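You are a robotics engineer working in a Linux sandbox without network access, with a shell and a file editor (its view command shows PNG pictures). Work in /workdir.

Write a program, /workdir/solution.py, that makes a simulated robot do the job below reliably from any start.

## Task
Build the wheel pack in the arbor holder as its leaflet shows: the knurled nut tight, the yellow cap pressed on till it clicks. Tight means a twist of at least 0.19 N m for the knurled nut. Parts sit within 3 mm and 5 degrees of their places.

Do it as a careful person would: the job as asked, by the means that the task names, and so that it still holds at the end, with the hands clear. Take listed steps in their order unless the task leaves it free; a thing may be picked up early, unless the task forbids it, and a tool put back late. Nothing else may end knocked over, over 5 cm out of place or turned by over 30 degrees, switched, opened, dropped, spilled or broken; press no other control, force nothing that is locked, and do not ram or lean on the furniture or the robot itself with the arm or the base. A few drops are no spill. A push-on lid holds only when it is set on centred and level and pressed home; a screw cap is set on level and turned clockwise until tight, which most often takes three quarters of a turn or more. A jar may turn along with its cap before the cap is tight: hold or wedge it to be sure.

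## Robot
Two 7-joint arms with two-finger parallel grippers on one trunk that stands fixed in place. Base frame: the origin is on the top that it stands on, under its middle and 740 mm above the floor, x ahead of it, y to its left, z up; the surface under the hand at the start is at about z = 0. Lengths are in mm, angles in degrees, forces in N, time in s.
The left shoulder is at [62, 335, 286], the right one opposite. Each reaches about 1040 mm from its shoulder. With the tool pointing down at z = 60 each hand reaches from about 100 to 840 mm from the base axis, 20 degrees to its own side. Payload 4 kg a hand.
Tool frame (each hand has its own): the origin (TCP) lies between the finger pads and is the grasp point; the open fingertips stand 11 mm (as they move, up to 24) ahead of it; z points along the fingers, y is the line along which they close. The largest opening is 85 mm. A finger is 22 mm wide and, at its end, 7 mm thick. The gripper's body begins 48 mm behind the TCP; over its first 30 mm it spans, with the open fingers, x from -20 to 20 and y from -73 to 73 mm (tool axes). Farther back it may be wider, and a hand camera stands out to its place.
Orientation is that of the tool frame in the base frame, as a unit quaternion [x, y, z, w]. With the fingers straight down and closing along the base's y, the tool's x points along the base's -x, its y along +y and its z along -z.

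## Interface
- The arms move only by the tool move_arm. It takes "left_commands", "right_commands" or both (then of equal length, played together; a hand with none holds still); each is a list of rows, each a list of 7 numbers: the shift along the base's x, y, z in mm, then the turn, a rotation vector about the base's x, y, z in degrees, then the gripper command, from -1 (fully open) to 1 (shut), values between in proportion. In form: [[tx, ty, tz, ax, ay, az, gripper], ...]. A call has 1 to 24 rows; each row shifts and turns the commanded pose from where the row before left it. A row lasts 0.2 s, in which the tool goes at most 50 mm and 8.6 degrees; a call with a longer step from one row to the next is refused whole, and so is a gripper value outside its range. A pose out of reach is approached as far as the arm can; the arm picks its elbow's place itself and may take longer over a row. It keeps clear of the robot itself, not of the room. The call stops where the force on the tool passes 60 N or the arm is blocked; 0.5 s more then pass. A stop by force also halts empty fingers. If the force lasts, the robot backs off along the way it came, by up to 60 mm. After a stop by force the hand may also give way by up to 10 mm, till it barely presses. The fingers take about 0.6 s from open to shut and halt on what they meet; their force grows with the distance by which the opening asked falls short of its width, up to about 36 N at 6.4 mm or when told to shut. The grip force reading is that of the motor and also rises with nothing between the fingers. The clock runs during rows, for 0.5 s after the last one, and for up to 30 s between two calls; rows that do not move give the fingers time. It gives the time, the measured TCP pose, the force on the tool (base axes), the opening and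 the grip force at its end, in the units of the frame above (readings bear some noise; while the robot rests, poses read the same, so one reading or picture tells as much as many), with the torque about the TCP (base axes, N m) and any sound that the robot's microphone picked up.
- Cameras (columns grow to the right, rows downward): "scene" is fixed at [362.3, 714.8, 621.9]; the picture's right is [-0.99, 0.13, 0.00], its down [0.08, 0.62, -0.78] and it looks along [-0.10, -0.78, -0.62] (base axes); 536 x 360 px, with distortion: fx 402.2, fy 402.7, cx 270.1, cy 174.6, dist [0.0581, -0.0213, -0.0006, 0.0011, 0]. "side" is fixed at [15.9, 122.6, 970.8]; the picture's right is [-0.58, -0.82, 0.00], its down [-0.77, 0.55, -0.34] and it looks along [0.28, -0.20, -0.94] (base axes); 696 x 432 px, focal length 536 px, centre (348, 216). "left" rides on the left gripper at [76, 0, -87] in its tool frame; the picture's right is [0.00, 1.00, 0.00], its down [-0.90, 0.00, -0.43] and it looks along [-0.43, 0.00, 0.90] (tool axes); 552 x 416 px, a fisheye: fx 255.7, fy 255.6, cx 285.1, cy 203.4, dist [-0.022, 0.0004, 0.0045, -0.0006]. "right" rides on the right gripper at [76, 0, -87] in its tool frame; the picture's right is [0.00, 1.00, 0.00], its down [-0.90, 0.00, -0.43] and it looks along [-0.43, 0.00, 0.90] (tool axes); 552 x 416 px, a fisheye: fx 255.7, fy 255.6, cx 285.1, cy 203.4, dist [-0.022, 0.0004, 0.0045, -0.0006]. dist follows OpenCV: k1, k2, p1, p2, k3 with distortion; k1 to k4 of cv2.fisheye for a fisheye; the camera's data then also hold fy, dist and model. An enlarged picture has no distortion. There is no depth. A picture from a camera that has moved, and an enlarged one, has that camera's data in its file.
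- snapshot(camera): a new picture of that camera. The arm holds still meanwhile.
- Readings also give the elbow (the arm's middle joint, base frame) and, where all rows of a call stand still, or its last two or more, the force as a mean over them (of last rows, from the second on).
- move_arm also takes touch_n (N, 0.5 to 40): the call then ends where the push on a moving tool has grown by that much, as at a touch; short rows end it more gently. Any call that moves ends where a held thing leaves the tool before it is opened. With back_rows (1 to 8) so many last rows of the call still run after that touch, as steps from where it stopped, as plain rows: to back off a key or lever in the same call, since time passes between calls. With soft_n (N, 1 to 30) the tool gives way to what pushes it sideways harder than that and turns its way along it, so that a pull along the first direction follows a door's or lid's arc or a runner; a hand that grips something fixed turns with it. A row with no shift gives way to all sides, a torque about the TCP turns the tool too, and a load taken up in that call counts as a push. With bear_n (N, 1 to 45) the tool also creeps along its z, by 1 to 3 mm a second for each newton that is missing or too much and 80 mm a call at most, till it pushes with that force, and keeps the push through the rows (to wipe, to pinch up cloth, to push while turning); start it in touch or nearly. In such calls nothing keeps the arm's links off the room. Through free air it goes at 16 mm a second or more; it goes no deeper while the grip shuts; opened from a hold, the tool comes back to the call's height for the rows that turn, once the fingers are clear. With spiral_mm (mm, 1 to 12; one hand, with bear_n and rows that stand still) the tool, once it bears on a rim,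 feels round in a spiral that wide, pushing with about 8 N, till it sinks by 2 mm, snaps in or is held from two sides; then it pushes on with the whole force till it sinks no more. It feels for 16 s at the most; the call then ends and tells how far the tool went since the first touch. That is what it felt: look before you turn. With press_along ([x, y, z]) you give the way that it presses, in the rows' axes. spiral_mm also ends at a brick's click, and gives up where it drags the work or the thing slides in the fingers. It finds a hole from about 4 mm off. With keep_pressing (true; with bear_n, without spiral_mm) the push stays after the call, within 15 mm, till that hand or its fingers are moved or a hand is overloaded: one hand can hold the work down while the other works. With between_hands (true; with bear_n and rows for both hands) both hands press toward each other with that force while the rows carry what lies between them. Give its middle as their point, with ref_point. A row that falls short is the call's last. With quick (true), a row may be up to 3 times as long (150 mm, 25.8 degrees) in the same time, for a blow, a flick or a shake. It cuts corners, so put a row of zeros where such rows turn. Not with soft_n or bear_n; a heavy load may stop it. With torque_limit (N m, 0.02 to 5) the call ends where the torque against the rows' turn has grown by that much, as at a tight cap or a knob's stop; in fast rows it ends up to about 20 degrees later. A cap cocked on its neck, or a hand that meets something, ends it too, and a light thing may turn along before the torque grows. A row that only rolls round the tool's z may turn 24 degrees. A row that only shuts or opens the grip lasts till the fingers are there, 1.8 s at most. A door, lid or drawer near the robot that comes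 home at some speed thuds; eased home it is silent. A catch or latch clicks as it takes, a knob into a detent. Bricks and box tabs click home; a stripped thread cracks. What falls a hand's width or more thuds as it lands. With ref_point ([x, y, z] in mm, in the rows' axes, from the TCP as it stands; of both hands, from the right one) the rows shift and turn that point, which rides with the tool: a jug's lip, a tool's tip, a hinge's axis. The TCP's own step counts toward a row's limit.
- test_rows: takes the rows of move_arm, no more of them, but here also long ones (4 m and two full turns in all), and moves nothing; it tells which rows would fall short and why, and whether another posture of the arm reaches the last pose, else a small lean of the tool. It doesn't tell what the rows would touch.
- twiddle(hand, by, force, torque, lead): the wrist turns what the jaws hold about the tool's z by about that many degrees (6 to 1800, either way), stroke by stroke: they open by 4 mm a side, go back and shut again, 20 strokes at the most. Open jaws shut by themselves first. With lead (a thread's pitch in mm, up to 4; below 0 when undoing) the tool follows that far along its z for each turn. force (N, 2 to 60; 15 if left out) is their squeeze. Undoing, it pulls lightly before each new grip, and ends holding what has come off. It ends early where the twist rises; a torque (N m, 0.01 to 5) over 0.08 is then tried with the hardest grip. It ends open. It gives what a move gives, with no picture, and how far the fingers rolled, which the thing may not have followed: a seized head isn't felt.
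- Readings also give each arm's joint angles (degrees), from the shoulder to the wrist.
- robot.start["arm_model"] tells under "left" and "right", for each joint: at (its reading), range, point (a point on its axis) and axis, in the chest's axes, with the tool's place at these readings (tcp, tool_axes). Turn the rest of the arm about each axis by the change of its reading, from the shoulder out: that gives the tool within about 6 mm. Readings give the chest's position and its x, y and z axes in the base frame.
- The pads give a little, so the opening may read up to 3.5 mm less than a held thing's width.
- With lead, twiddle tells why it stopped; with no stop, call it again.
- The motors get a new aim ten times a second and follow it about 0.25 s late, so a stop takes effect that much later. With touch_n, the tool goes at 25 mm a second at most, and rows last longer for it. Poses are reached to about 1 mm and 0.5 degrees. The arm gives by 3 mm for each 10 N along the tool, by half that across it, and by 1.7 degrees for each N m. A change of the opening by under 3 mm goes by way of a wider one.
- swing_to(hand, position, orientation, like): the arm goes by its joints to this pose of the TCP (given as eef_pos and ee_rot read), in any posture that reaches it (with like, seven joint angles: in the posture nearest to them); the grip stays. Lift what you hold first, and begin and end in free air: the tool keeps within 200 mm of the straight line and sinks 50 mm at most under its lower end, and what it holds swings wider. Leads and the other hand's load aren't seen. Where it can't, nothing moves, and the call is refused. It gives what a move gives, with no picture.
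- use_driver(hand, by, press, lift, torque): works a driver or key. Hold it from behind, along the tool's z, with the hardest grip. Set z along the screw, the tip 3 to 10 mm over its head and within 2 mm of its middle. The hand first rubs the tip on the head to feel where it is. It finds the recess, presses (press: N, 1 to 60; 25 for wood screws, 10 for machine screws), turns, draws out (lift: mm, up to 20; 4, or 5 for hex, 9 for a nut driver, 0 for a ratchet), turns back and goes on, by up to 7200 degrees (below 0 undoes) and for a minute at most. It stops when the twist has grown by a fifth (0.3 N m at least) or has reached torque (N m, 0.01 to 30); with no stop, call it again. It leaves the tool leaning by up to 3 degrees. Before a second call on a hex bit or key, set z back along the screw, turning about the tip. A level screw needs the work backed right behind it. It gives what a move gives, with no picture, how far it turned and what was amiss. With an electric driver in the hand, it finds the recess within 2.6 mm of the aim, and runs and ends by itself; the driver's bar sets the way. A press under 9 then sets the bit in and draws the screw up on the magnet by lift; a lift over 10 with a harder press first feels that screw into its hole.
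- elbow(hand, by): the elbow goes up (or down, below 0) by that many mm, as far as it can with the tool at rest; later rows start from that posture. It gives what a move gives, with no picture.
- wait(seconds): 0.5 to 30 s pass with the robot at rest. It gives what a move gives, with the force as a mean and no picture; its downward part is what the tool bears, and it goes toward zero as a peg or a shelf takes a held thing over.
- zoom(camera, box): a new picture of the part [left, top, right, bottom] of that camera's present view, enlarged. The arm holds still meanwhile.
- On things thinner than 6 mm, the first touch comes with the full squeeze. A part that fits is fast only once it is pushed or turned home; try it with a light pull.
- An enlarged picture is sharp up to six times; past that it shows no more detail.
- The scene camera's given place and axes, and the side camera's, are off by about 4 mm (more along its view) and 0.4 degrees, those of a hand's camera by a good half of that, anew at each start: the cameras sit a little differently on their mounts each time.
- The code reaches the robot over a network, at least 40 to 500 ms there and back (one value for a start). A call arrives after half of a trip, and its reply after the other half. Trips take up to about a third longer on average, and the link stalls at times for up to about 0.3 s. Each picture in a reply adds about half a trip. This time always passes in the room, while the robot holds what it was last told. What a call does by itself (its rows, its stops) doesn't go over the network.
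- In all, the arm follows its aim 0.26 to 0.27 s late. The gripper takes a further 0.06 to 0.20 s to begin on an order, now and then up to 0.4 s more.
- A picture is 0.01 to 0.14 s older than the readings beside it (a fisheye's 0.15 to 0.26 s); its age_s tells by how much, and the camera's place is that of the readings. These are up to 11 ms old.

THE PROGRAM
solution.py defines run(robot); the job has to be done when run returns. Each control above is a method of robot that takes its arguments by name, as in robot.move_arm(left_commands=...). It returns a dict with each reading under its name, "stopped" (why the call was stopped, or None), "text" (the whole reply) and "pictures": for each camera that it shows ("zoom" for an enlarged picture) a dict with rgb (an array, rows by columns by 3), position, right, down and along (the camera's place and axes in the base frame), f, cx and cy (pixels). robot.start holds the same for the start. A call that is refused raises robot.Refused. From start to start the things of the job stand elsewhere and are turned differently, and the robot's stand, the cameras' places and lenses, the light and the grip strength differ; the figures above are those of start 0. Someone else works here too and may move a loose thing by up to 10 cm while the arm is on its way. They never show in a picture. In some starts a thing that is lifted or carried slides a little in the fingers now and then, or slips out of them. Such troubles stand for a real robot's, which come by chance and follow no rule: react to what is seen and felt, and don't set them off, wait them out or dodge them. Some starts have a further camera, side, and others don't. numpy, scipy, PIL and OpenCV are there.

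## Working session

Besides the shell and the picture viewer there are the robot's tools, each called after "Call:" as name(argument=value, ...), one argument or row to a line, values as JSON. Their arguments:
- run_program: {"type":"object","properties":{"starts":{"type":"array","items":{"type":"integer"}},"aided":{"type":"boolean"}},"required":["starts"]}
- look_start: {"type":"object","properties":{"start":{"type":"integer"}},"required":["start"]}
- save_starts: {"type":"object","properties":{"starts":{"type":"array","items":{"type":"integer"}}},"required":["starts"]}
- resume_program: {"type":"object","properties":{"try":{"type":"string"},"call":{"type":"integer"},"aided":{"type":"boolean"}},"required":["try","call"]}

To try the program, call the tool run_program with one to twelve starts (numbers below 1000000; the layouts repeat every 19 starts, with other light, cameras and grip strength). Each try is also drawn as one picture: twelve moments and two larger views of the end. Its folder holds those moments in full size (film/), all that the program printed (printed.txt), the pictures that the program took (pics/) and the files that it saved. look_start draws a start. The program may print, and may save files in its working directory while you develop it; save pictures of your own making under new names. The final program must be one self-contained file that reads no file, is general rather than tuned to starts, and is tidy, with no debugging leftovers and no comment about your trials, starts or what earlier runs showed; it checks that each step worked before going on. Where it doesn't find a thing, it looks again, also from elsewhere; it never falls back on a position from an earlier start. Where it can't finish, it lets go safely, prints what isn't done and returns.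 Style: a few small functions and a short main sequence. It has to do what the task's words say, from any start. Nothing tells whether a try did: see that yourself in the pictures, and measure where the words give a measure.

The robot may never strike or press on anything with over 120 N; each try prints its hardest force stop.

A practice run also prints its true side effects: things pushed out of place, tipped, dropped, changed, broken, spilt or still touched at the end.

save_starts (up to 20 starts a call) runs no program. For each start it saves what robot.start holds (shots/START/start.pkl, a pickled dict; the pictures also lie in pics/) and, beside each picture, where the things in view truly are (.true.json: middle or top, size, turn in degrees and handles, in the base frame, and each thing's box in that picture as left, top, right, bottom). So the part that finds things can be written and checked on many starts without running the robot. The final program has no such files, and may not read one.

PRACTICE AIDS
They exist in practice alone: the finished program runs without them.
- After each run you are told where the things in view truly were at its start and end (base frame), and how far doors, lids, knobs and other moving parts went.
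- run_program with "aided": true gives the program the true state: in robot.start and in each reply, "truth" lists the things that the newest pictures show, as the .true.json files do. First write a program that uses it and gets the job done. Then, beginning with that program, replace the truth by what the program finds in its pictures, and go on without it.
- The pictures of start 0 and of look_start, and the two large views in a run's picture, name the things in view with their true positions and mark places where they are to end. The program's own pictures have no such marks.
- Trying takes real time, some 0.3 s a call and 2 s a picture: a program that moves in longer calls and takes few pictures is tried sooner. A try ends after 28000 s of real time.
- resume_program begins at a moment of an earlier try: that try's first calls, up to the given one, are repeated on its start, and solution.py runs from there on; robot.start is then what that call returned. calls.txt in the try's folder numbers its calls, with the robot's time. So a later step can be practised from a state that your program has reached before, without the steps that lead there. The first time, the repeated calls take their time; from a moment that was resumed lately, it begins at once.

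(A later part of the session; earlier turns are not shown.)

```bash
cd /workdir && cat src/75_grips* src/80_job*
```

```text
# ---------------------------------------------------------------- choosing a grip

LEANS = (0, 15, 30, 40, 48, 56, 70, 80, 90, -15, -30, -45, -60, -75, -90)  # of the tool against the part's axis
OVERTURNED = (100, 110, 125, 140, 180, -100, -110, -125, -140)


@dataclass(eq=False)
class Plan:
    """A way to pick a part up."""
    pose: tuple  # of the tool as it grips
    hold: Hold
    opening: float  # with which the fingers come
    cost: float
    arm: Arm = None
    direct: bool = False  # whether it leads straight to the holder

    @property
    def hover(self):
        return shifted(self.pose, -HOVER * self.pose[1][:, 2])

    def resembles(self, other):
        return np.linalg.norm(self.pose[0] - other.pose[0]) < 10 and np.linalg.norm(turn_vector(self.pose[1] @ other.pose[1].T)) < 25


def grasps(part, leans):
    """The ways to grip the part from one side, as plans in the part's own frame."""
    for (rank, (radius, low, high)), lean in product(enumerate(part.bands), leans):
        axes, tip, line = tool(0, lean), tip_depth(2 * radius), np.outer(np.arange(low + 0.25, high, 0.5), Z)
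        heights = (20, 26, 34, 44, 52, 60, 92, 100) if high - low > 50 else np.arange(high + 3, low, -3)[:7]
        shifts = [(0, 0), (0, 3), (0, 6), (0, 9)] if abs(lean) > 15 else [(0, 3), (0, 9)] + [(5, 3), (-5, 3)] * (lean == 0)
        for height, (aside, depth), gap in product(heights, shifts, (6, 3.5)):
            pose, opening = (height * Z + axes @ [aside, 0, depth - tip], axes), min(2 * (radius + gap), OPEN)
            x, _, z = placed(inverse(pose), line).T
            contact = 0.5 * ((np.abs(x) < 10) & (z < tip - 1) & (z > tip - 36)).sum()
            skin = placed(inverse(pose), part.shape.skin[::3])
            if contact >= 4.5 and not in_hand(skin, 2 * radius, 3) and not in_hand(skin, opening, 3):
                weak = 0.4 * max(min(10, high - low - 1) - contact, 0) + 0.04 * max(18 - contact, 0) + (9 - depth) * abs(axes[0, 2]) / 5
                cost = weak + abs(aside) / 4 + 3 * rank + 0.01 * abs(lean) + (lean < 0) + 2 * (gap < 6)
                yield Plan(pose, Hold(part, inverse(pose), 2 * radius), opening, cost)


def ways_to_grip(part, leans):
    """All grasps from all sides, the likeliest first."""
    centre, axes = part.pose
    flips = [axes, axes @ turn(X, 180)] if part.reversible else [axes]
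    sides = [(azimuth, flip @ turn(Z, azimuth)) for flip in flips for azimuth in range(0, 360, 10)]
    ways = []
    for grasp, (azimuth, side) in product(grasps(part, leans), sides):
        pose, hold = compose((centre, side), grasp.pose), grasp.hold
        tilt = np.degrees(np.arccos(min(abs(pose[1][2, 2]), 1)))
        if tilt < 72 and pose[1][2, 2] < 0:
            cost = grasp.cost + 0.02 * tilt + 3 * pose[1][2, 1] ** 2
            if part.shape is ARBOR:
                hold = replace(hold, pose=compose(hold.pose, (0 * Z, turn(Z, -azimuth % 90))))
                cost += 0.1 * max(np.linalg.norm((placed(pose, 12 * Z) - placed(part.pose, BALANCE * Z))[:2]) - 8, 0)
            ways.append(Plan(pose, hold, grasp.opening, cost))
    return sorted(ways, key=lambda way: way.cost)


def plan_grip(room, arms, part, leans, onward):
    """The cheapest plan to pick the part up, or None. onward(arm, hold) gives the cost of what is to follow."""
    best, least, known = None, np.inf, {}
    for way in ways_to_grip(part, leans):
        if way.cost > least:
            break
        pose, fingers = way.pose, hand_skin(way.opening)
        cost = way.cost + room.crowding(placed(pose, np.vstack([fingers, hand_skin(way.hold.width)])))
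        if cost >= least:
            continue
        cost += max(room.crowding(placed(shifted(pose, -back * pose[1][:, 2]), fingers)) for back in (15, HOVER)) / 2
        cost += 6 * sum(way.resembles(other) for other in part.tried)
        for arm in arms:
            key, total = (arm, way.hold.pose[0].tobytes(), way.hold.pose[1].tobytes()), cost + 0.5 * (arm is not arms[0])
            if total + known.get(key, 0) < least:
                total += strain(room, arm, column(pose, way.hold))
                if total < least and strain(room, arm, column(way.hover)) < np.inf:
                    known[key] = known[key] if key in known else onward(arm, way.hold)
                    if total + known[key] < least:
                        least = total + known[key]
                        best = replace(way, cost=least, arm=arm)
    return best


def placing(room, arm, hold, places):
    """Of these poses for the held part the one that suits the arm best: its cost, and the tool's pose there."""
    best = np.inf, None
    for place in places:
        pose = compose(place, inverse(hold.pose))
        cost = strain(room, arm, column(pose, hold)) if pose[1][2, 2] < 0.1 else np.inf
        if cost < best[0]:
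            cost += room.crowding(placed(pose, np.vstack([hand_skin(hold.width), hand_skin(hold.release)])))
            best = min(best, (cost, pose), key=lambda choice: choice[0])
    return best


def on_holder(arm, part, height, yaw=0):
    """The part's pose on the holder, at that height over its seat."""
    return arm.holder[0] + (part.seat + height) * Z, arm.holder[1] @ turn(Z, yaw)


def fitting(room, stack, arm, hold):
    """The best way to bring the held part as far down to its seat as the hand can go: its cost, and the tool's pose."""
    part = hold.part
    points = np.vstack([np.zeros((1, 3))] + [other.shape.skin[::5] + other.seat * Z for other in stack])
    for height in np.arange(part.loose, part.mouth - 7.5 - part.seat - part.shape.low, 4.0):
        near = placed(hold.pose, points - (part.seat + height) * Z)
        if not in_hand(near, hold.width, 4) and not in_hand(near, hold.release, 4):
            yaws = range(0, 360, 90 if part.shape is ARBOR else 15)
            cost, pose = placing(room, arm, hold, [on_holder(arm, part, height, yaw) for yaw in yaws])
            return cost + 0.06 * max(height - 15, 0), pose
    return np.inf, None


def handy(arm, place):
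    """Whether the arm can come at a part in this pose from its upper end."""
    axis = place[1][:, 2]
    return axis[2] > 0.5 or (axis[0] < 0.1 and 350 < np.linalg.norm(place[0] + 200 * axis + 240 * Z - arm.shoulder) < 600)


def setting_down(room, arm, hold):
    """The best way to set the held part on a free spot, upright if it can be: its cost, and the tool's pose."""
    shape, own = hold.part.shape, hold.pose[1]
    upright = np.degrees(np.arctan2(own[0, 2], -own[2, 2]))
    for tilt, drop in ((0, 0), (97, 0)) if shape is ARBOR else ((0, 0), (25, 0), (90, 0), (90, 4)):
        turns = [tool(azimuth, upright - tilt * np.sign(upright)) @ own for azimuth in range(0, 360, 30)]
        places = [(spot + Z * (shape.depth(axes[:, 2]) + drop), axes) for spot in room.free_spots for axes in turns]
        cost, pose = placing(room, arm, hold, [place for place in places
                                               if handy(arm, place) and room.crowding(placed(place, shape.skin[::23]) + 4 * Z) == 0])
        if pose is not None:
            return cost + tilt / 30, pose
    return np.inf, None


def grip_to_move(job, part):
    """A plan by which the part can be set down in a better place or position."""
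    room = job.room(part)
    return plan_grip(room, job.arms, part, LEANS if part.reversible else LEANS + OVERTURNED,
                     lambda arm, hold: setting_down(room, arm, hold)[0])


def grip_to_fit(job, part):
    """A plan that leads straight to the holder, unless it is much easier to set the part down first."""
    beside = job.room(part, *job.stack)
    direct = plan_grip(job.room(part), job.arms, part, LEANS, lambda arm, hold: fitting(beside, job.stack, arm, hold)[0])
    detour = None if direct and direct.cost < 12 else grip_to_move(job, part)
    if detour and (not direct or detour.cost + 4 * (1 + len(part.tried)) < direct.cost):
        return detour
    return direct and replace(direct, direct=True)


def walled_in(job, part):
    """Whether the part lies where it will be hard to grip once the parts before it are on the holder."""
    if part.pose is None or np.linalg.norm((part.pose[0] - job.holder[0])[:2]) > 90:
        return False
    later, count = copy(job), job.parts.index(part)
    later.parts = [replace(p, pose=on_holder(job.arms[0], p, 0), fitted=True) for p in job.parts[:count]] + job.parts[count:]
    plan = grip_to_fit(later, part)
    return not (plan and plan.direct and plan.cost < 7)


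# ---------------------------------------------------------------- handling the parts

TOUCH = 7.0


def holds_part(arm):
    return abs(arm.read("grip_width") - arm.hold.width + 1) < 3


def lift(arm):
    arm.move(raised(arm.pose, arm.hold), step=15)


def let_go(arm):
    """Opens the fingers a little and takes the hand straight up."""
    opening, arm.hold = max(arm.hold.release if arm.hold else 0, arm.read("grip_width") + 8), None
    arm.grip(opening)
    lift(arm)


def pick(job, part, choose):
    """Measures the part from near by, and picks it up by the plan that choose(job, part) gives."""
    plan = choose(job, part)
    inspect(job, plan.arm if plan else min(job.arms, key=lambda arm: np.linalg.norm(arm.shoulder - part.pose[0])), part)
    plan = choose(job, part)
    if plan is None:
        part.pose = None
        raise Failed(f"there is no room to grip the {part.name}")
    part.tried.append(plan)
    grip(job, plan.arm, part, plan)
    part.pose = None
    plan.arm.move(shifted(plan.arm.pose, 20 * Z), step=4)
    lift(plan.arm)
    measure_hold(plan.arm)
    return plan


def grip(job, arm, part, plan):
    """Comes down over the part, looks at it once more, and shuts the fingers on it."""
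    arm.grip(plan.opening)
    go(job, arm, raised(plan.hover))
    if arm.settle(plan.hover, touch_n=TOUCH):
        raise Failed(f"the hand met something over the {part.name}")
    pose, score = refine([arm.view(*middle_of(part))], part.shape, part.pose, reaches=(3, 2, 1, 1, 0.7), freedom=np.eye(6)[:2])
    if score < 0.3:
        raise Failed(f"the {part.name} has moved")
    goal = shifted(plan.pose, pose[0] - part.pose[0])
    stopped = any(arm.move(shifted(goal, -back * goal[1][:, 2]), step=2.5, touch_n=TOUCH) for back in (25, 12))
    if (stopped or arm.settle(goal, step=2.5, touch_n=TOUCH)) and np.linalg.norm(arm.pose[0] - goal[0]) > 3.5:
        raise Failed(f"the hand met something beside the {part.name}")
    arm.grip(0)
    arm.hold, arm.clicked = replace(plan.hold, pose=compose(inverse(arm.pose), compose(goal, plan.hold.pose))), False
    if not holds_part(arm):
        arm.hold = None
        arm.grip(plan.opening)
        raise Failed(f"the fingers did not get the {part.name}")


def measure_hold(arm):
    """Looks how the part sits in the fingers, which leave it free to slide and turn along the pads. Gives the change."""
    part, axes = arm.hold.part, arm.pose[1]
    if not holds_part(arm):
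        raise Failed(f"the {part.name} slipped out")
    centre, own = compose(arm.pose, arm.hold.pose)
    own = frame(own[:, 2] - axes[:, 1] * (own[:, 2] @ axes[:, 1]), own[:, 0])
    believed = centre - axes[:, 1] * ((centre - arm.pose[0]) @ axes[:, 1]), own
    view = arm.view(*middle_of(part, believed))
    freedom = np.vstack([np.c_[axes.T, np.zeros((3, 3))], np.r_[0, 0, 0, axes[:, 1]]])
    lever = (believed[0] - placed(arm.pose, 12 * Z)) * (part.shape is ARBOR)
    poses = [(believed[0] - lever + by @ lever, by @ own) for by in (turn(axes[:, 1], tilt) for tilt in range(-30, 31, 3))]
    shifts = lattice(np.arange(-14, 14.1, 1), [0], np.arange(-8, 16.1, 1.5)).reshape(-1, 3) @ axes.T
    pose, score = best_fit([view], part.shape, [believed] + search([view], part.shape, poses, shifts, blur=0.7),
                           reaches=(2, 1.5, 1, 1, 0.7, 0.5, 0.5, 0.4), freedom=freedom)
    if score < 0.2:
        raise Failed(f"the {part.name} does not show clearly in the fingers")
    if score < support([view], part.shape, believed, 0.4) + 0.04:
        pose = believed
    arm.hold.pose = compose(inverse(arm.pose), pose)
    return np.linalg.norm(pose[0] - believed[0]) + 0.3 * angle(pose[1][:, 2], own[:, 2])


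def at_height(hold, pose, height):
    """The tool's pose, shifted up or down till the held part's lower end is at that height."""
    return shifted(pose, Z * (height - placed(compose(pose, hold.pose), hold.part.shape.low * Z)[2]))


def bring_over(job, arm):
    """Holds the part upright over the holder or the arbor. Gives the lowest pose to which the hand can take the part."""
    hold = arm.hold
    for _ in range(4):
        low = fitting(job.room(*job.stack), job.stack, arm, hold)[1]
        if low is None:
            raise Failed(f"the {hold.part.name} needs another grip")
        place = compose(low, hold.pose)
        lift(arm)
        go(job, arm, raised(low, hold))
        stopped = arm.move(at_height(hold, low, (ARBOR_TOP if job.stack else SOCKET_TOP) + 10), touch_n=TOUCH)
        if measure_hold(arm) < 3 and not stopped:
            return place
    raise Failed(f"the {hold.part.name} keeps sliding in the fingers")


def slide_down(arm, level, free):
    """Lowers the tool to that height in steps, giving way to what guides the part, till it is there or stays stuck."""
    stalls = 0
    for _ in range(30):
        height, push = arm.pose[0][2], (arm.read("force") - free)[:2]
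        if height < level + 0.8 or stalls == 2 or not holds_part(arm):
            return
        way = np.r_[0.13 * push * (np.linalg.norm(push) > 2), max(level - height, -12), 0, 0, 0]
        stalls = stalls + 1 if arm.play([way / 4] * 4, touch_n=TOUCH) and arm.pose[0][2] > height - 1.5 else 0


def insert(job, arm):
    """Brings the held part onto the holder, feels for the fit if it does not go at once, and lets go of it there."""
    hold, part = arm.hold, arm.hold.part
    for twist in (0, 4, -4, 8, -8) if part.shape is ARBOR else (0, 0):
        centre, axes = bring_over(job, arm)
        low = compose((centre, turn(Z, twist) @ axes), inverse(hold.pose))
        entered = at_height(hold, low, part.mouth - (10 if part.shape is ARBOR else 5))[0][2]
        free = arm.read("force")
        arm.settle(at_height(hold, low, part.mouth + 4), step=4, touch_n=TOUCH)
        slide_down(arm, low[0][2], free)
        if arm.pose[0][2] > entered and holds_part(arm):
            arm.play([np.zeros(6)], bear_n=8, spiral_mm=4, press_along=[0, 0, -1])
            slide_down(arm, low[0][2], free)
        if arm.pose[0][2] <= entered:
            return let_go(arm)
        lift(arm)
    raise Failed(f"the {part.name} does not go on")


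def free_hand(job, arm):
    """Takes the hand up and clear; what it still holds is set down on a free spot."""
    hold, room = arm.hold, job.room()
    lift(arm)
    if hold and arm.read("grip_width") > 3:
        low = setting_down(room, arm, hold)[1]
        if low is None:
            low = room.free_spots[0] + Z * (2 - (hold.load() @ tool(0)[2]).min()), tool(0)
        go(job, arm, raised(low, hold))
        if not arm.move(shifted(low, 12 * Z), touch_n=TOUCH):
            arm.settle(low, step=1.5, touch_n=TOUCH)
        hold.part.pose = compose(arm.pose, hold.pose)
    if hold:
        let_go(arm)


# ---------------------------------------------------------------- the job

PITCH, TIGHT = 1.75, 0.3  # of the arbor's thread (mm); the twist to which the nut is done up (N m)


def check_seat(job, part, height):
    """Looks whether the part is on the holder, at that height over its seat. Gives its pose there, or None."""
    seat = on_holder(job.arms[0], part, height)
    views = close_views(job, job.arms[0], *middle_of(part, seat), slope=38, without=job.stack)
    poses = [shifted(seat, z * Z) for z in (0, -2, 2)]
    pose, score = rated(views, part, best_fit(views, part.shape, poses, reaches=(2, 1.5, 1, 1, 0.7, 0.7), freedom=np.eye(6)[:3]))
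    return pose if score > 0.3 and np.linalg.norm(pose[0] - seat[0]) < 2.9 else None


def seated(job, part):
    part.pose = check_seat(job, part, part.loose)
    part.fitted = part.pose is not None
    return part.fitted


def fit(job, part):
    """Brings the part onto the holder from wherever it is."""
    if part.pose is None:
        if part.tried and seated(job, part):
            return
        survey(job, part)
    plan = pick(job, part, grip_to_fit)
    if not plan.direct:
        raise Failed(f"the {part.name} needs another grip")
    insert(job, plan.arm)
    if not seated(job, part):
        raise Failed(f"the {part.name} is not on its seat")


def move_aside(job, part):
    if part.pose is None:
        survey(job, part)
    if walled_in(job, part):
        free_hand(job, pick(job, part, grip_to_move).arm)


def make_room(job):
    """Moves away the parts that the growing pack would wall in."""
    for part in job.parts[2:]:
        with suppress(Failed):
            persist(job, 3, move_aside, part)


def stand_over(job, opening, height):
    """Takes the hand, pointing down and so far open, down the arbor's axis till its fingertips are at that height."""
    arm, room = job.arms[0], job.room()
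    poses = [(arm.holder[0] + Z * (height + tip_depth(opening)), tool(azimuth)) for azimuth in range(0, 360, 15)]
    pose = min(poses, key=lambda pose: strain(room, arm, [pose]) + abs(arm.solve(pose)[6]) / 90)
    arm.grip(opening)
    go(job, arm, raised(pose))
    if arm.settle(shifted(pose, Z * max(ARBOR_TOP + 8 - height, 0)), touch_n=TOUCH) or arm.settle(pose, step=3, touch_n=TOUCH):
        raise Failed("the hand met something over the arbor")
    return arm


def tighten(job, nut):
    """Runs the nut down its thread from above, and proves its twist with a slow turn."""
    arm = stand_over(job, 46, nut.pose[0][2] - 3)
    start, left = arm.pose[0][2], nut.pose[0][2] - nut.seat
    for _ in range(6):
        if arm.call("twiddle", by=1800, lead=PITCH, force=15, torque=TIGHT) or start - arm.pose[0][2] > left + 3:
            break
    nut.pose = shifted(nut.pose, -Z * min(start - arm.pose[0][2], left))
    arm.grip(0)
    tight = "torque" in (arm.play([[0, 0, 0, 0, 0, -0.4]] * 24, torque_limit=0.25) or "")
    let_go(arm)
    if not (tight and check_seat(job, nut, 0)):
        raise Failed("the nut is not tight on the bush")
    nut.loose = 0


def press(job, cap):
    """Presses on the cap with the shut fingertips, a little harder each time, till it clicks."""
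    arm = stand_over(job, 0, cap.pose[0][2] + cap.shape.high + 6)
    for force in (18, 28, 38):
        arm.move(shifted(arm.pose, -18 * Z), step=1, touch_n=force)
        if arm.clicked:
            break
    lift(arm)
    if not (arm.clicked and check_seat(job, cap, 0)):
        raise Failed("the cap did not click")
    cap.loose = 0


def persist(job, tries, step, *arguments):
    """Does the step; where it fails, frees the hand and starts it over."""
    for left in reversed(range(tries)):
        try:
            return step(job, *arguments)
        except Failed as failure:
            print(f"{failure}".capitalize() + ".")
            free_hand(job, job.arms[0])
            if not left:
                raise


def withdraw(job):
    for arm in list(job.arms):
        with suppress(Failed):
            free_hand(job, arm)
            park(job, arm)


def run(robot):
    job = Job(robot)
    arbor, *rings, nut, cap = job.parts
    try:
        persist(job, 2, locate_holder)
        make_room(job)
        persist(job, 10, fit, arbor)
        make_room(job)
        for part in rings + [nut]:
            persist(job, 10, fit, part)
        persist(job, 3, tighten, nut)
        persist(job, 10, fit, cap)
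        persist(job, 2, press, cap)
        print("The wheel pack is built.")
    except Failed:
        print("Not done:", ", ".join(part.name for part in job.parts if part.loose or not part.fitted))
    withdraw(job)
```

```bash
cd /workdir && cat dev/dev.py
```

```text
# ================================================================ DEV ONLY
import pickle, time, os, sys, json, resource
np.set_printoptions(suppress=True, precision=1, linewidth=220)
_log = open('log.txt', 'w')
class _G: n = 0; t = 0; truth = {}; k = 0; job = None; cost = {}; t0 = time.time()
def L(*a): print(f'[{_G.n} {_G.t:.0f}s]', *a, file=_log, flush=True)
TN = {'arbor': 'wheel arbor', 'wide wheel': 'wide grinding wheel', 'narrow wheel': 'narrow grinding wheel', 'cup wheel': 'cup grinding wheel', 'yellow cap': 'thread cap'}
class _Robot:
    def __init__(s, r): s.r = r; s.start = r.start; s.Refused = r.Refused
    def __getattr__(s, name):
        def call(**kw):
            _G.n += 1; t0 = time.time()
            try: r = getattr(s.r, name)(**kw)
            except s.r.Refused as e: L('    REFUSED', name, e); raise
            _G.t = r.get('t', _G.t); c = _G.cost.setdefault(name, [0, 0]); c[0] += 1; c[1] += round(time.time() - t0, 1)
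            for t in r.get('truth', []): _G.truth[t['name']] = t
            if name == 'wait' and 'heard' in r['text']: L('    wait', [x for x in r['text'].split('\n') if 'heard' in x])
            h = kw.get('hand') or ('left' if 'left_commands' in kw else 'right' if 'right_commands' in kw else None)
            if h:
                ex = [x for x in r['text'].split('\n') if not x.startswith(('left', 'right', 'chest', 't:', 'truth', 'stops so', 'stopped in'))]
                rows = kw.get(h + '_commands'); d = f"{len(rows)}x{np.sum(rows, 0)[:6]}" if rows else ''
                L('   ', h[0], name[:5], d, {k: v for k, v in kw.items() if k not in ('hand', 'position', 'orientation', 'like', h + '_commands', 'touch_n')} or '', r[h + '_eef_pos'], 'F', r[h + '_force'], 'M', r[h + '_ft_torque'], 'w', r[h + '_grip_width'],
                  np.round(r[h + '_joint angles']).astype(int) if name == 'swing_to' else '', ('STOP ' + r['stopped'][:90]) if r['stopped'] else '', [x[:400] for x in ex] or '')
            return r
        return call
def _draw(v, shape, pose, sz=360):
    im = (255 * (np.clip(v.rgb, 0, 255) / 255.) ** 0.75).astype(np.uint8)
    if pose is not None:
        p, _, g, w = match(v, shape, pose, 0.6)
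        for q, k in zip(v.project(p), w): cv2.circle(im, (int(q[0] * 4), int(q[1] * 4)), 6, (0, 255, 0) if k > 0.3 else (255, 0, 255), -1, shift=2)
    return cv2.resize(im, (sz, sz), interpolation=cv2.INTER_AREA)
_views = []
_view0 = Arm.view
def _view(s, *a):
    v = _view0(s, *a); _views.append(v); del _views[:-2]; return v
Arm.view = _view
def _save(tag, views, shape, pose):
    for v in views:
        _G.k += 1; im = _draw(v, shape, pose); cv2.putText(im, f'{_G.n} {tag}', (4, 14), 0, 0.45, (255, 255, 0)); cv2.imwrite(f'fit_{_G.k:03d}.jpg', im[..., ::-1])
_last = {}
def _wrap(name, before=None, after=None):
    f = globals()[name]
    def g(*a, **kw):
        t = time.time()
        if before: before(*a, **kw)
        try: r = f(*a, **kw)
        except Failed as e:
            L(name, 'FAILED', e); raise
        if after: after(r, time.time() - t, *a, **kw)
        return r
    globals()[name] = g
def _err(part, pose):
    T = _G.truth.get(TN.get(part.name, part.name))
    if pose is None: return 'None'
    c = pose[0] + pose[1][:, 2] * (56 if part.shape is ARBOR else 0)
    return f"{c} tilt {angle(pose[1][:, 2], Z):.1f} yaw {np.degrees(np.arctan2(pose[1][1, 0], pose[1][0, 0])) % 90:.1f}" + (f" TRUE {T['centre']} {T['tilt']} {T['yaw'] % 90}" if T else '')
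def _dump(job, *a):
    _G.job = job
    def armstate(x):
        d = {k: v for k, v in vars(x).items() if k not in ('lens', 'robot')}
        d['reading'] = {k: v for k, v in x.reading.items() if k != 'pictures'}
        d['hold'] = x.hold and (x.hold.part.name, x.hold.pose, x.hold.width); return d
    st = dict(holder=job.holder, heights=job.heights.astype(np.float16), parts=[(p.pose, p.fitted, p.loose, [t.pose for t in p.tried]) for p in job.parts], arms=[armstate(x) for x in job.arms])
    pickle.dump(st, open(f'state_{_G.n}.pkl', 'wb'))
def restore(job, path, keep_reading=False):
    st = pickle.load(open(path, 'rb')); job.holder = st['holder']; job.heights = st['heights'].astype(np.float32)
    for p, (pose, fitted, loose, tried) in zip(job.parts, st['parts']): p.pose, p.fitted, p.loose, p.tried = pose, fitted, loose, [Plan(t, None, 0, 0) for t in tried]
    by = {a.side: a for a in job.arms}; job.arms = [by[d['side']] for d in st['arms']]
    for a, d in zip(job.arms, st['arms']):
        for k, v in d.items():
            if k != 'reading' or keep_reading: setattr(a, k, v)
        if a.hold: a.hold = Hold(next(p for p in job.parts if p.name == a.hold[0]), *a.hold[1:])
def _keep(name):
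    return lambda r, t, *a, **k: _last.__setitem__(name, r)
def _mem(): return f'real {time.time() - _G.t0:.0f}s mem {resource.getrusage(0).ru_maxrss >> 10}'
_wrap('refine', after=_keep('refine')); _wrap('best_fit', after=_keep('best')); _wrap('fit_near', after=_keep('near')); _wrap('rated', after=_keep('rated'))
_wrap('find_holder', after=lambda r, t, v: L('holder', r[0][0], f'{r[1]:.2f}'))
_wrap('measure_holder', after=lambda r, t, job, arm: L('calib', arm.side, arm.holder[0], turn_vector(arm.holder[1]), arm.mount))
_wrap('find', after=lambda r, t, v, part, o: L('find', part.name, f'{r[1]:.2f}', _err(part, r[0]), f'{t:.0f}s'))
def _map(r, t, vs, holder, parts):
    m = np.dstack([mosaic(vs, [v.rgb[..., k] for v in vs], CELLS + 12 * Z) for k in range(3)]); H = np.maximum(r, part_heights(parts))
    cm = cv2.applyColorMap(np.uint8(np.clip(np.sqrt(H / 150), 0, 1) * 255), cv2.COLORMAP_TURBO)[..., ::-1]
    cv2.imwrite(f'map_{_G.n}.jpg', np.vstack([np.uint8(np.clip(x, 0, 255))[40:380][::-1, ::-1] for x in (1.3 * m, .5 * m + .6 * cm * (H > 0)[..., None])])[..., ::-1])
_wrap('bench_heights', after=_map)
for _n in ('fit', 'tighten', 'press'):
    _wrap(_n, before=lambda job, part, n=_n: (_dump(job), L('=====', n, part.name, _mem())))
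_wrap('inspect', after=lambda r, t, job, arm, part: (L('inspect', part.name, f"{_last['near'][1]:.2f}", _err(part, part.pose)), _save('inspect', _views[-2:], FOOT if part.shape is ARBOR else part.shape, part.pose), _dump(job)))
def _plan(r, t, *a):
    if r is None: return L('plan None', f'{t:.1f}s')
    h = r.hold.pose; L('plan', r.hold.part.name, r.arm.side, f'cost {r.cost:.1f} lean {np.degrees(np.arctan2(h[1][0, 2], -h[1][2, 2])):.0f} tcp', inverse(h)[0], 'open', r.opening, 'z', np.round(r.pose[1][:, 2] * 100), 'x', np.round(r.pose[1][:, 0] * 100), f'{t:.1f}s')
_wrap('plan_grip', after=_plan)
def _hold(r, t, arm):
    h = arm.hold; L('hold', h.pose[0], 'axis', np.round(h.pose[1][:, 2] * 100, 1), f"score {_last['best'][1]:.2f} change {r:.1f}", _err(h.part, compose(arm.pose, h.pose))); _save('hold', _views[-1:], h.part.shape, compose(arm.pose, h.pose))
_wrap('measure_hold', after=_hold)
_wrap('grip', after=lambda r, t, job, arm, part, plan: (L('gripped', f"hover score {_last['refine'][1]:.2f} shift", _last['refine'][0][0] - part.pose[0]), _save('hover', _views[-1:], part.shape, _last['refine'][0])))
_wrap('pick', after=lambda r, t, job, *a: _dump(job))
_wrap('bring_over', after=lambda r, t, job, arm: (L('over; place', r[0]), _dump(job)))
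_wrap('slide_down', after=lambda r, t, arm, level, f: L(f'slid, short {arm.pose[0][2] - level:.1f}'))
_wrap('free_hand', before=lambda job, arm: L('free_hand', arm.hold and arm.hold.part.name))
_wrap('check_seat', after=lambda r, t, job, part, h: (L('seat', r is not None, f"{_last['best'][1]:.2f} {_last['rated'][1]:.2f}", _last['best'][0][0] - on_holder(job.arms[0], part, h)[0], _err(part, _last['best'][0])), _save('seat', _views[-2:], part.shape, _last['best'][0])))
for _n in ('insert', 'move_aside', 'survey', 'locate_holder'): _wrap(_n)
_run0, _Job0 = run, Job
class Job(_Job0):
    def __init__(s, robot):
        if os.path.exists('/workdir/resume.txt') and robot.start['t'] > 0:
            path = open('/workdir/resume.txt').read().strip(); st = robot.start
            robot.start = dict(st, pictures=pickle.load(open(os.path.dirname(path) + '/lens.pkl', 'rb')))
            _Job0.__init__(s, robot); restore(s, path); _G.n = int(path.split('_')[-1][:-4])
        else: _Job0.__init__(s, robot)
        pickle.dump({a.side: a.lens for a in s.arms}, open('lens.pkl', 'wb')); _G.job = s
def run(robot):
    robot = _Robot(robot)
    try:
        if os.path.exists('/workdir/dev/exp.py') and robot.start['t'] > 0: exec(open('/workdir/dev/exp.py').read(), globals()); experiment(Job(robot))
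        else: _run0(robot)
    except (Failed, SystemExit) as e: print('ENDED', repr(e))
    finally: L(_G.cost, time.process_time()); print(f'calls {_G.n} sim {_G.t:.0f}s real {time.time() - _G.t0:.0f}s mem {resource.getrusage(0).ru_maxrss >> 10}')
```

```bash
cd /workdir && cat rp.py t23.py t27.py t18.py t19.py; ls runs; cat lg.sh ev.sh
```

```text
# offline access to a run's zoom pictures: Run(dir).view(call), .tool(call), .lines(regex)
import types,re,glob,json,pickle,os,numpy as np,cv2
from PIL import Image
from sol import *
import sol
from dat import draw
np.set_printoptions(suppress=True,precision=1,linewidth=220)
def arr(s): return np.array([float(x) for x in re.findall(r'-?\d+\.?\d*',s)])
class Run:
    def __init__(s,d):
        s.d=d=glob.glob(f'/workdir/runs/{d}*')[0]; s.name=os.path.basename(d)
        calls=[int(l.split()[0]) for l in open(d+'/calls.txt') if l.split()[-1]=='zoom']
        fs=sorted(glob.glob(d+'/pics/*zoom.png'),key=lambda f:int(os.path.basename(f).split('_')[0]))
        s.log=[(int(m[1]),m[2]) for m in (re.match(r'\[(\d+) \d+s\] (.*)',l) for l in open(d+'/log.txt',errors='ignore')) if m]
        for k,t in s.log:
            if 'REFUSED' in t: calls=[c+(c>=k) for c in calls]
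        s.file=dict(zip(calls[-len(fs):],fs)) if len(fs)<=len(calls) else None
        s.lens=pickle.load(open(d+'/lens.pkl','rb')); s.white={k:white_of(v) for k,v in s.lens.items()}
        sts=sorted(glob.glob(d+'/state_*.pkl'),key=lambda f:int(f.split('_')[-1][:-4])); s.states={int(f.split('_')[-1][:-4]):f for f in sts}
        st=pickle.load(open(sts[0],'rb')); s.arm={a['side']:a for a in st['arms']}; s.holder=st['holder']; s.cam={}
        moves={k:t for k,t in s.log if t.startswith('    ') and t[4] in 'lr'}; ks=np.array(sorted(moves)); D={'left':[],'right':[]}
        for c in sorted(s.file)[:200]:
            t=moves[ks[ks<c].max()]; eef=arr(re.search(r'\[([-\d.]+, [-\d.]+, [-\d.]+)\] F',t)[1]); h='left' if t[4]=='l' else 'right'
            cam=camera_of(json.load(open(s.file[c][:-3]+'json'))); D[h].append(cam[0]-eef-cam[1]@s.arm[h]['camera'][1].T@CAMERA)
        for h,a in s.arm.items(): s.cam[h]=types.SimpleNamespace(white=s.white[h],mount=a['mount'],offset=np.mean(D[h],0),camera=(CAMERA,a['camera'][1]))
    def side(s,n):
        l=[t for k,t in s.log if k<=n and t.startswith('    ') and t[4] in 'lr'][-1]; return 'left' if l[4]=='l' else 'right'
    def pic(s,n):
        f=s.file[n]; p=json.load(open(f[:-3]+'json')); p['rgb']=np.array(Image.open(f).convert('RGB')); return p
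    def view(s,n):
        h=s.side(n); v=View(s.pic(n),s.cam[h]); v.n=n; return v
    def before(s,n,k): return [s.view(c) for c in sorted(c for c in s.file if c<=n)[-k:]]
    def tool(s,n): return compose(s.view(n).given,inverse(s.cam[s.side(n)].camera))
    def lines(s,rx): return [(k,t) for k,t in s.log if re.match(rx,t)]
    def state(s,n): return pickle.load(open(s.states[max(k for k in s.states if k<=n)],'rb'))
    def survey(s,n):
        # the overview pictures that precede call n
        cs=sorted(c for c in s.file if c<=n); out=[]
        for c in cs[::-1]:
            if json.load(open(s.file[c][:-3]+'json'))['f']>600 or (out and any(c<=k<out[-1] and not t.startswith('    ') for k,t in s.log)): break
            out.append(c)
        return [s.view(c) for c in out[::-1]]
def true_of(t):
    m=re.search(r'TRUE \[(.*?)\] (\d+) ([\d.]+)',t); return (arr(m[1]),float(m[2]),float(m[3])) if m else None
def tiles(ims,cols,out='/tmp/a.png'):
    ims=list(ims); ims+=[0*ims[0]]*(-len(ims)%cols); Image.fromarray(np.vstack([np.hstack(ims[i:i+cols]) for i in range(0,len(ims),cols)])).save(out)
from rp import *
for r in ('018_start19','018_start21','018_start25','018_start32'):
    R=Run(r); print('##',r); name=None
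    for k,t in R.log:
        if t.startswith('plan ') and 'cost' in t: name=t.split(' cost')[0][5:]; pl=t.split('cost')[1][:40]
        if t.startswith('gripped'): print(' ',name,pl)
        if t.startswith('hold ') and k in R.file:
            T=true_of(t); tl=R.tool(k); last=[x for c,x in R.log if c<=k and x.startswith('    ') and x[4] in 'lr'][-1]
            eef=arr(re.search(r'\[([-\d.]+, [-\d.]+, [-\d.]+)\] F',last)[1])
            print('    ',k,'true in tool',placed(inverse(tl),T[0]),'tilt',T[1],'| est',t[5:t.index('score')+11],'| cam-eef',(tl[0]-eef)@tl[1])
# close views of each part with a good starting pose -> data/close.pkl (list of (name, views, pose, kind))
from rp import *
out=[]; K=kit(); names=[p.name for p in K]
for r in ('018_start19','018_start21','018_start25','018_start32'):
    R=Run(r); name=None
    for k,t in R.log:
        if t.startswith('plan ') and 'cost' in t: name=' '.join(t.split(' cost')[0][5:].split()[:-1])
        if t.startswith('=====') : name=t.split(' real')[0].split(' ',2)[2]
        if t.startswith('inspect') and 'FAILED' not in t:
            nm=t[8:t.index(' 0.')]; pose=R.state(k)['parts'][names.index(nm)][0]; out.append((nm,r,k,2,pose,'inspect',true_of(t)))
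        if t.startswith('seat True'):
            p=K[names.index(name)]; T=true_of(t); out.append((name,r,k,2,(T[0]-Z*56*(name=='arbor'),np.eye(3)),'seat',T))
        if t.startswith('hold '):
            h=arr(t[:t.index('score')]); T=true_of(t); tl=R.tool(k); pose=compose(tl,(h[:3],frame(h[3:6])))
            out.append((name,r,k,1,pose,'hold',T))
pickle.dump(out,open('data/close.pkl','wb'))
from collections import Counter; print(Counter((o[0],o[5]) for o in out))
# offline: survey from stored views -> data/scene_N.pkl; args: start numbers (data/) or run:call
from dat import *
import time,sys,resource,rp,sol
cal=pickle.load(open('data/cal.pkl','rb'))
TN={'arbor':'wheel arbor','wide wheel':'wide grinding wheel','narrow wheel':'narrow grinding wheel','cup wheel':'cup grinding wheel','yellow cap':'thread cap'}
for n in sys.argv[1:]:
    K=kit(); known=[]; o=f'{n} '; t=time.time()
    if ':' in n:
        R=rp.Run(n.split(':')[0]); k=int(n.split(':')[1]); views=R.survey(k); holder=R.holder
        th={TN.get(p.name,p.name):dict(zip(('centre','tilt'),rp.true_of(l))) for c,l in R.lines('find') if c==k for p in K if l.startswith('find '+p.name)}
    else:
        n=int(n); V,M,th,st=load(n); views=V['survey']; del V; holder=cal[n]['left'][0]
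        for h in M: M[h][:]=cal[n][h][1]
    ground=ground_heights(views,holder)
    for p in sorted(K, key=lambda part: (-max(part.shape.radius, 20), part.colour in ("grey", "black"), part.colour)):
        if TN.get(p.name,p.name) not in th: continue
        pose,score=find(views,p,known,ground); T=th[TN.get(p.name,p.name)]
        if pose is None: o+=f'[{p.name} NONE] '; continue
        p.pose=pose; known.append(p); false=find(views,p,known,ground)[1] if p.colour in('grey','black') or p.name=='yellow cap' else None
        e=np.linalg.norm(pose[0]+pose[1][:,2]*(56 if p.name=='arbor' else 0)-T['centre']);tl=angle(pose[1][:,2],Z);te=abs(tl-T['tilt'])
        if p.reversible: te=min(te,abs(180-tl-T['tilt']))
        o+=f"{p.name[:3]} {score*100:.0f}"+(f"/{false*100:.0f}" if false is not None else '')+(f" ***e{e:.0f},t{te:.0f}" if e>3.5 or te>6 else "")+" | "
    if isinstance(n,int):
        H=bench_heights(views,ground,known)
        pickle.dump(dict(H=H.astype(np.float16),poses=[p.pose for p in K],holder=holder,start=st),open(f'data/scene_{n}.pkl','wb'))
    print(o,round(time.time()-t),resource.getrusage(0).ru_maxrss>>10,len(views),flush=True)
# offline planner test on data/scene_N.pkl
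from sol import *
import pickle,time,sys,types
from tr import truth
np.set_printoptions(suppress=True,precision=1,linewidth=200)
TN={'arbor':'wheel arbor','wide wheel':'wide grinding wheel','narrow wheel':'narrow grinding wheel','cup wheel':'cup grinding wheel','yellow cap':'thread cap'}
def scene(n):
    S=pickle.load(open(f'data/scene_{n}.pkl','rb')); st=pickle.load(open(f'shots/{n%19}/start.pkl','rb'))
    job=Job(types.SimpleNamespace(start=st)); job.holder=S['holder']; job.heights=S['H'].astype(np.float32); T=truth(n%19)
    for a in job.arms: a.holder=job.holder
    for p,pose in zip(job.parts,S['poses']):
        t=T.get(TN.get(p.name,p.name)); p.pose=pose
        if t and p.name!='arbor' and (pose is None or np.linalg.norm(pose[0]-t['centre'])>9): p.pose=np.array(t['centre'],float),turn(Y,t['tilt'])
        if p.name=='arbor' and t['tilt']==0: p.pose=pose[0],turn(Z,t['yaw'])
    return job
def lean(pl): return np.degrees(np.arctan2(pl.hold.pose[1][0,2],-pl.hold.pose[1][2,2]))
def aside(job,p,pl):
    c,low=setting_down(job.room(p),pl.arm,pl.hold); p.pose=compose(low,pl.hold.pose); return f'{p.name[:3]} MOVE {pl.arm.side[0]}{lean(pl):.0f} w{pl.hold.width:.0f} c{pl.cost:.0f} to {angle(p.pose[1][:,2],Z):.0f} -> '
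if __name__=='__main__':
  for n in map(int,sys.argv[1:]):
    job=scene(n); o=f'{n%19:2d} '; t0=time.time(); tm=0
    for p in job.parts:
        for q in job.parts[2:] if len(job.stack)<2 else []:
            if walled_in(job,q): pl=grip_to_move(job,q); o+=aside(job,q,pl) if pl else q.name+' STUCK '
        for k in range(3):
            t=time.time(); pl=grip_to_fit(job,p); tm=max(tm,time.time()-t)
            if pl is None: o+=f'{p.name[:3]} NONE | '; break
            c,low=fitting(job.room(p,*job.stack),job.stack,pl.arm,pl.hold)
            if pl.direct:
                o+=f'{p.name[:3]} {pl.arm.side[0]}{lean(pl):.0f} c{pl.cost:.0f} f{compose(low,pl.hold.pose)[0][2]-p.seat:.0f} | '; job.arms.sort(key=lambda a:a is not pl.arm); break
            o+=aside(job,p,pl)
        p.pose=on_holder(job.arms[0],p,0); p.fitted=True
    print(o,f'{time.time()-t0:.0f}s max {tm:.0f}s',flush=True)
002_start0
003_start0
004_start0
005_start6
006_start6
007_start6
008_start20
008_start24
009_start19
009_start21
009_start22
009_start23
009_start25
009_start26
009_start27
009_start28
009_start29
010_start30
010_start31
010_start32
010_start33
010_start34
010_start35
010_start36
010_start37
011_start1
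012_start1
013_start1
014_start1
015_start1
016_start1
017_start20
017_start21
017_start24
017_start27
017_start30
017_start37
018_start19
018_start21
018_start25
018_start32
#!/bin/bash
# short log of a run: lg.sh prefix [width]
d=$(ls -d /workdir/runs/${1:-}* | tail -1); echo $d; grep -a -v '^\[[0-9]* [0-9]*s\]     [lr] ' $d/log.txt | cut -c1-${2:-200}
#!/bin/bash
# notable events of runs: ev.sh prefix
for d in /workdir/runs/$1*; do echo "#### $d"; grep -a 'FAILED\|REFUSED\|left the tool\|spiral\|heard\|seat False\|plan None\|change [1-9][0-9.]*[0-9] \|60 N\|blocked' $d/log.txt | grep -av 'change 1\.[0-4]' | grep -av '\] \(fit\|insert\|pick\|move_aside\) FAILED' | sed 's/the commanded pose is.*\(\[.*\)$/\1/' | cut -c1-${2:-230}; done
```

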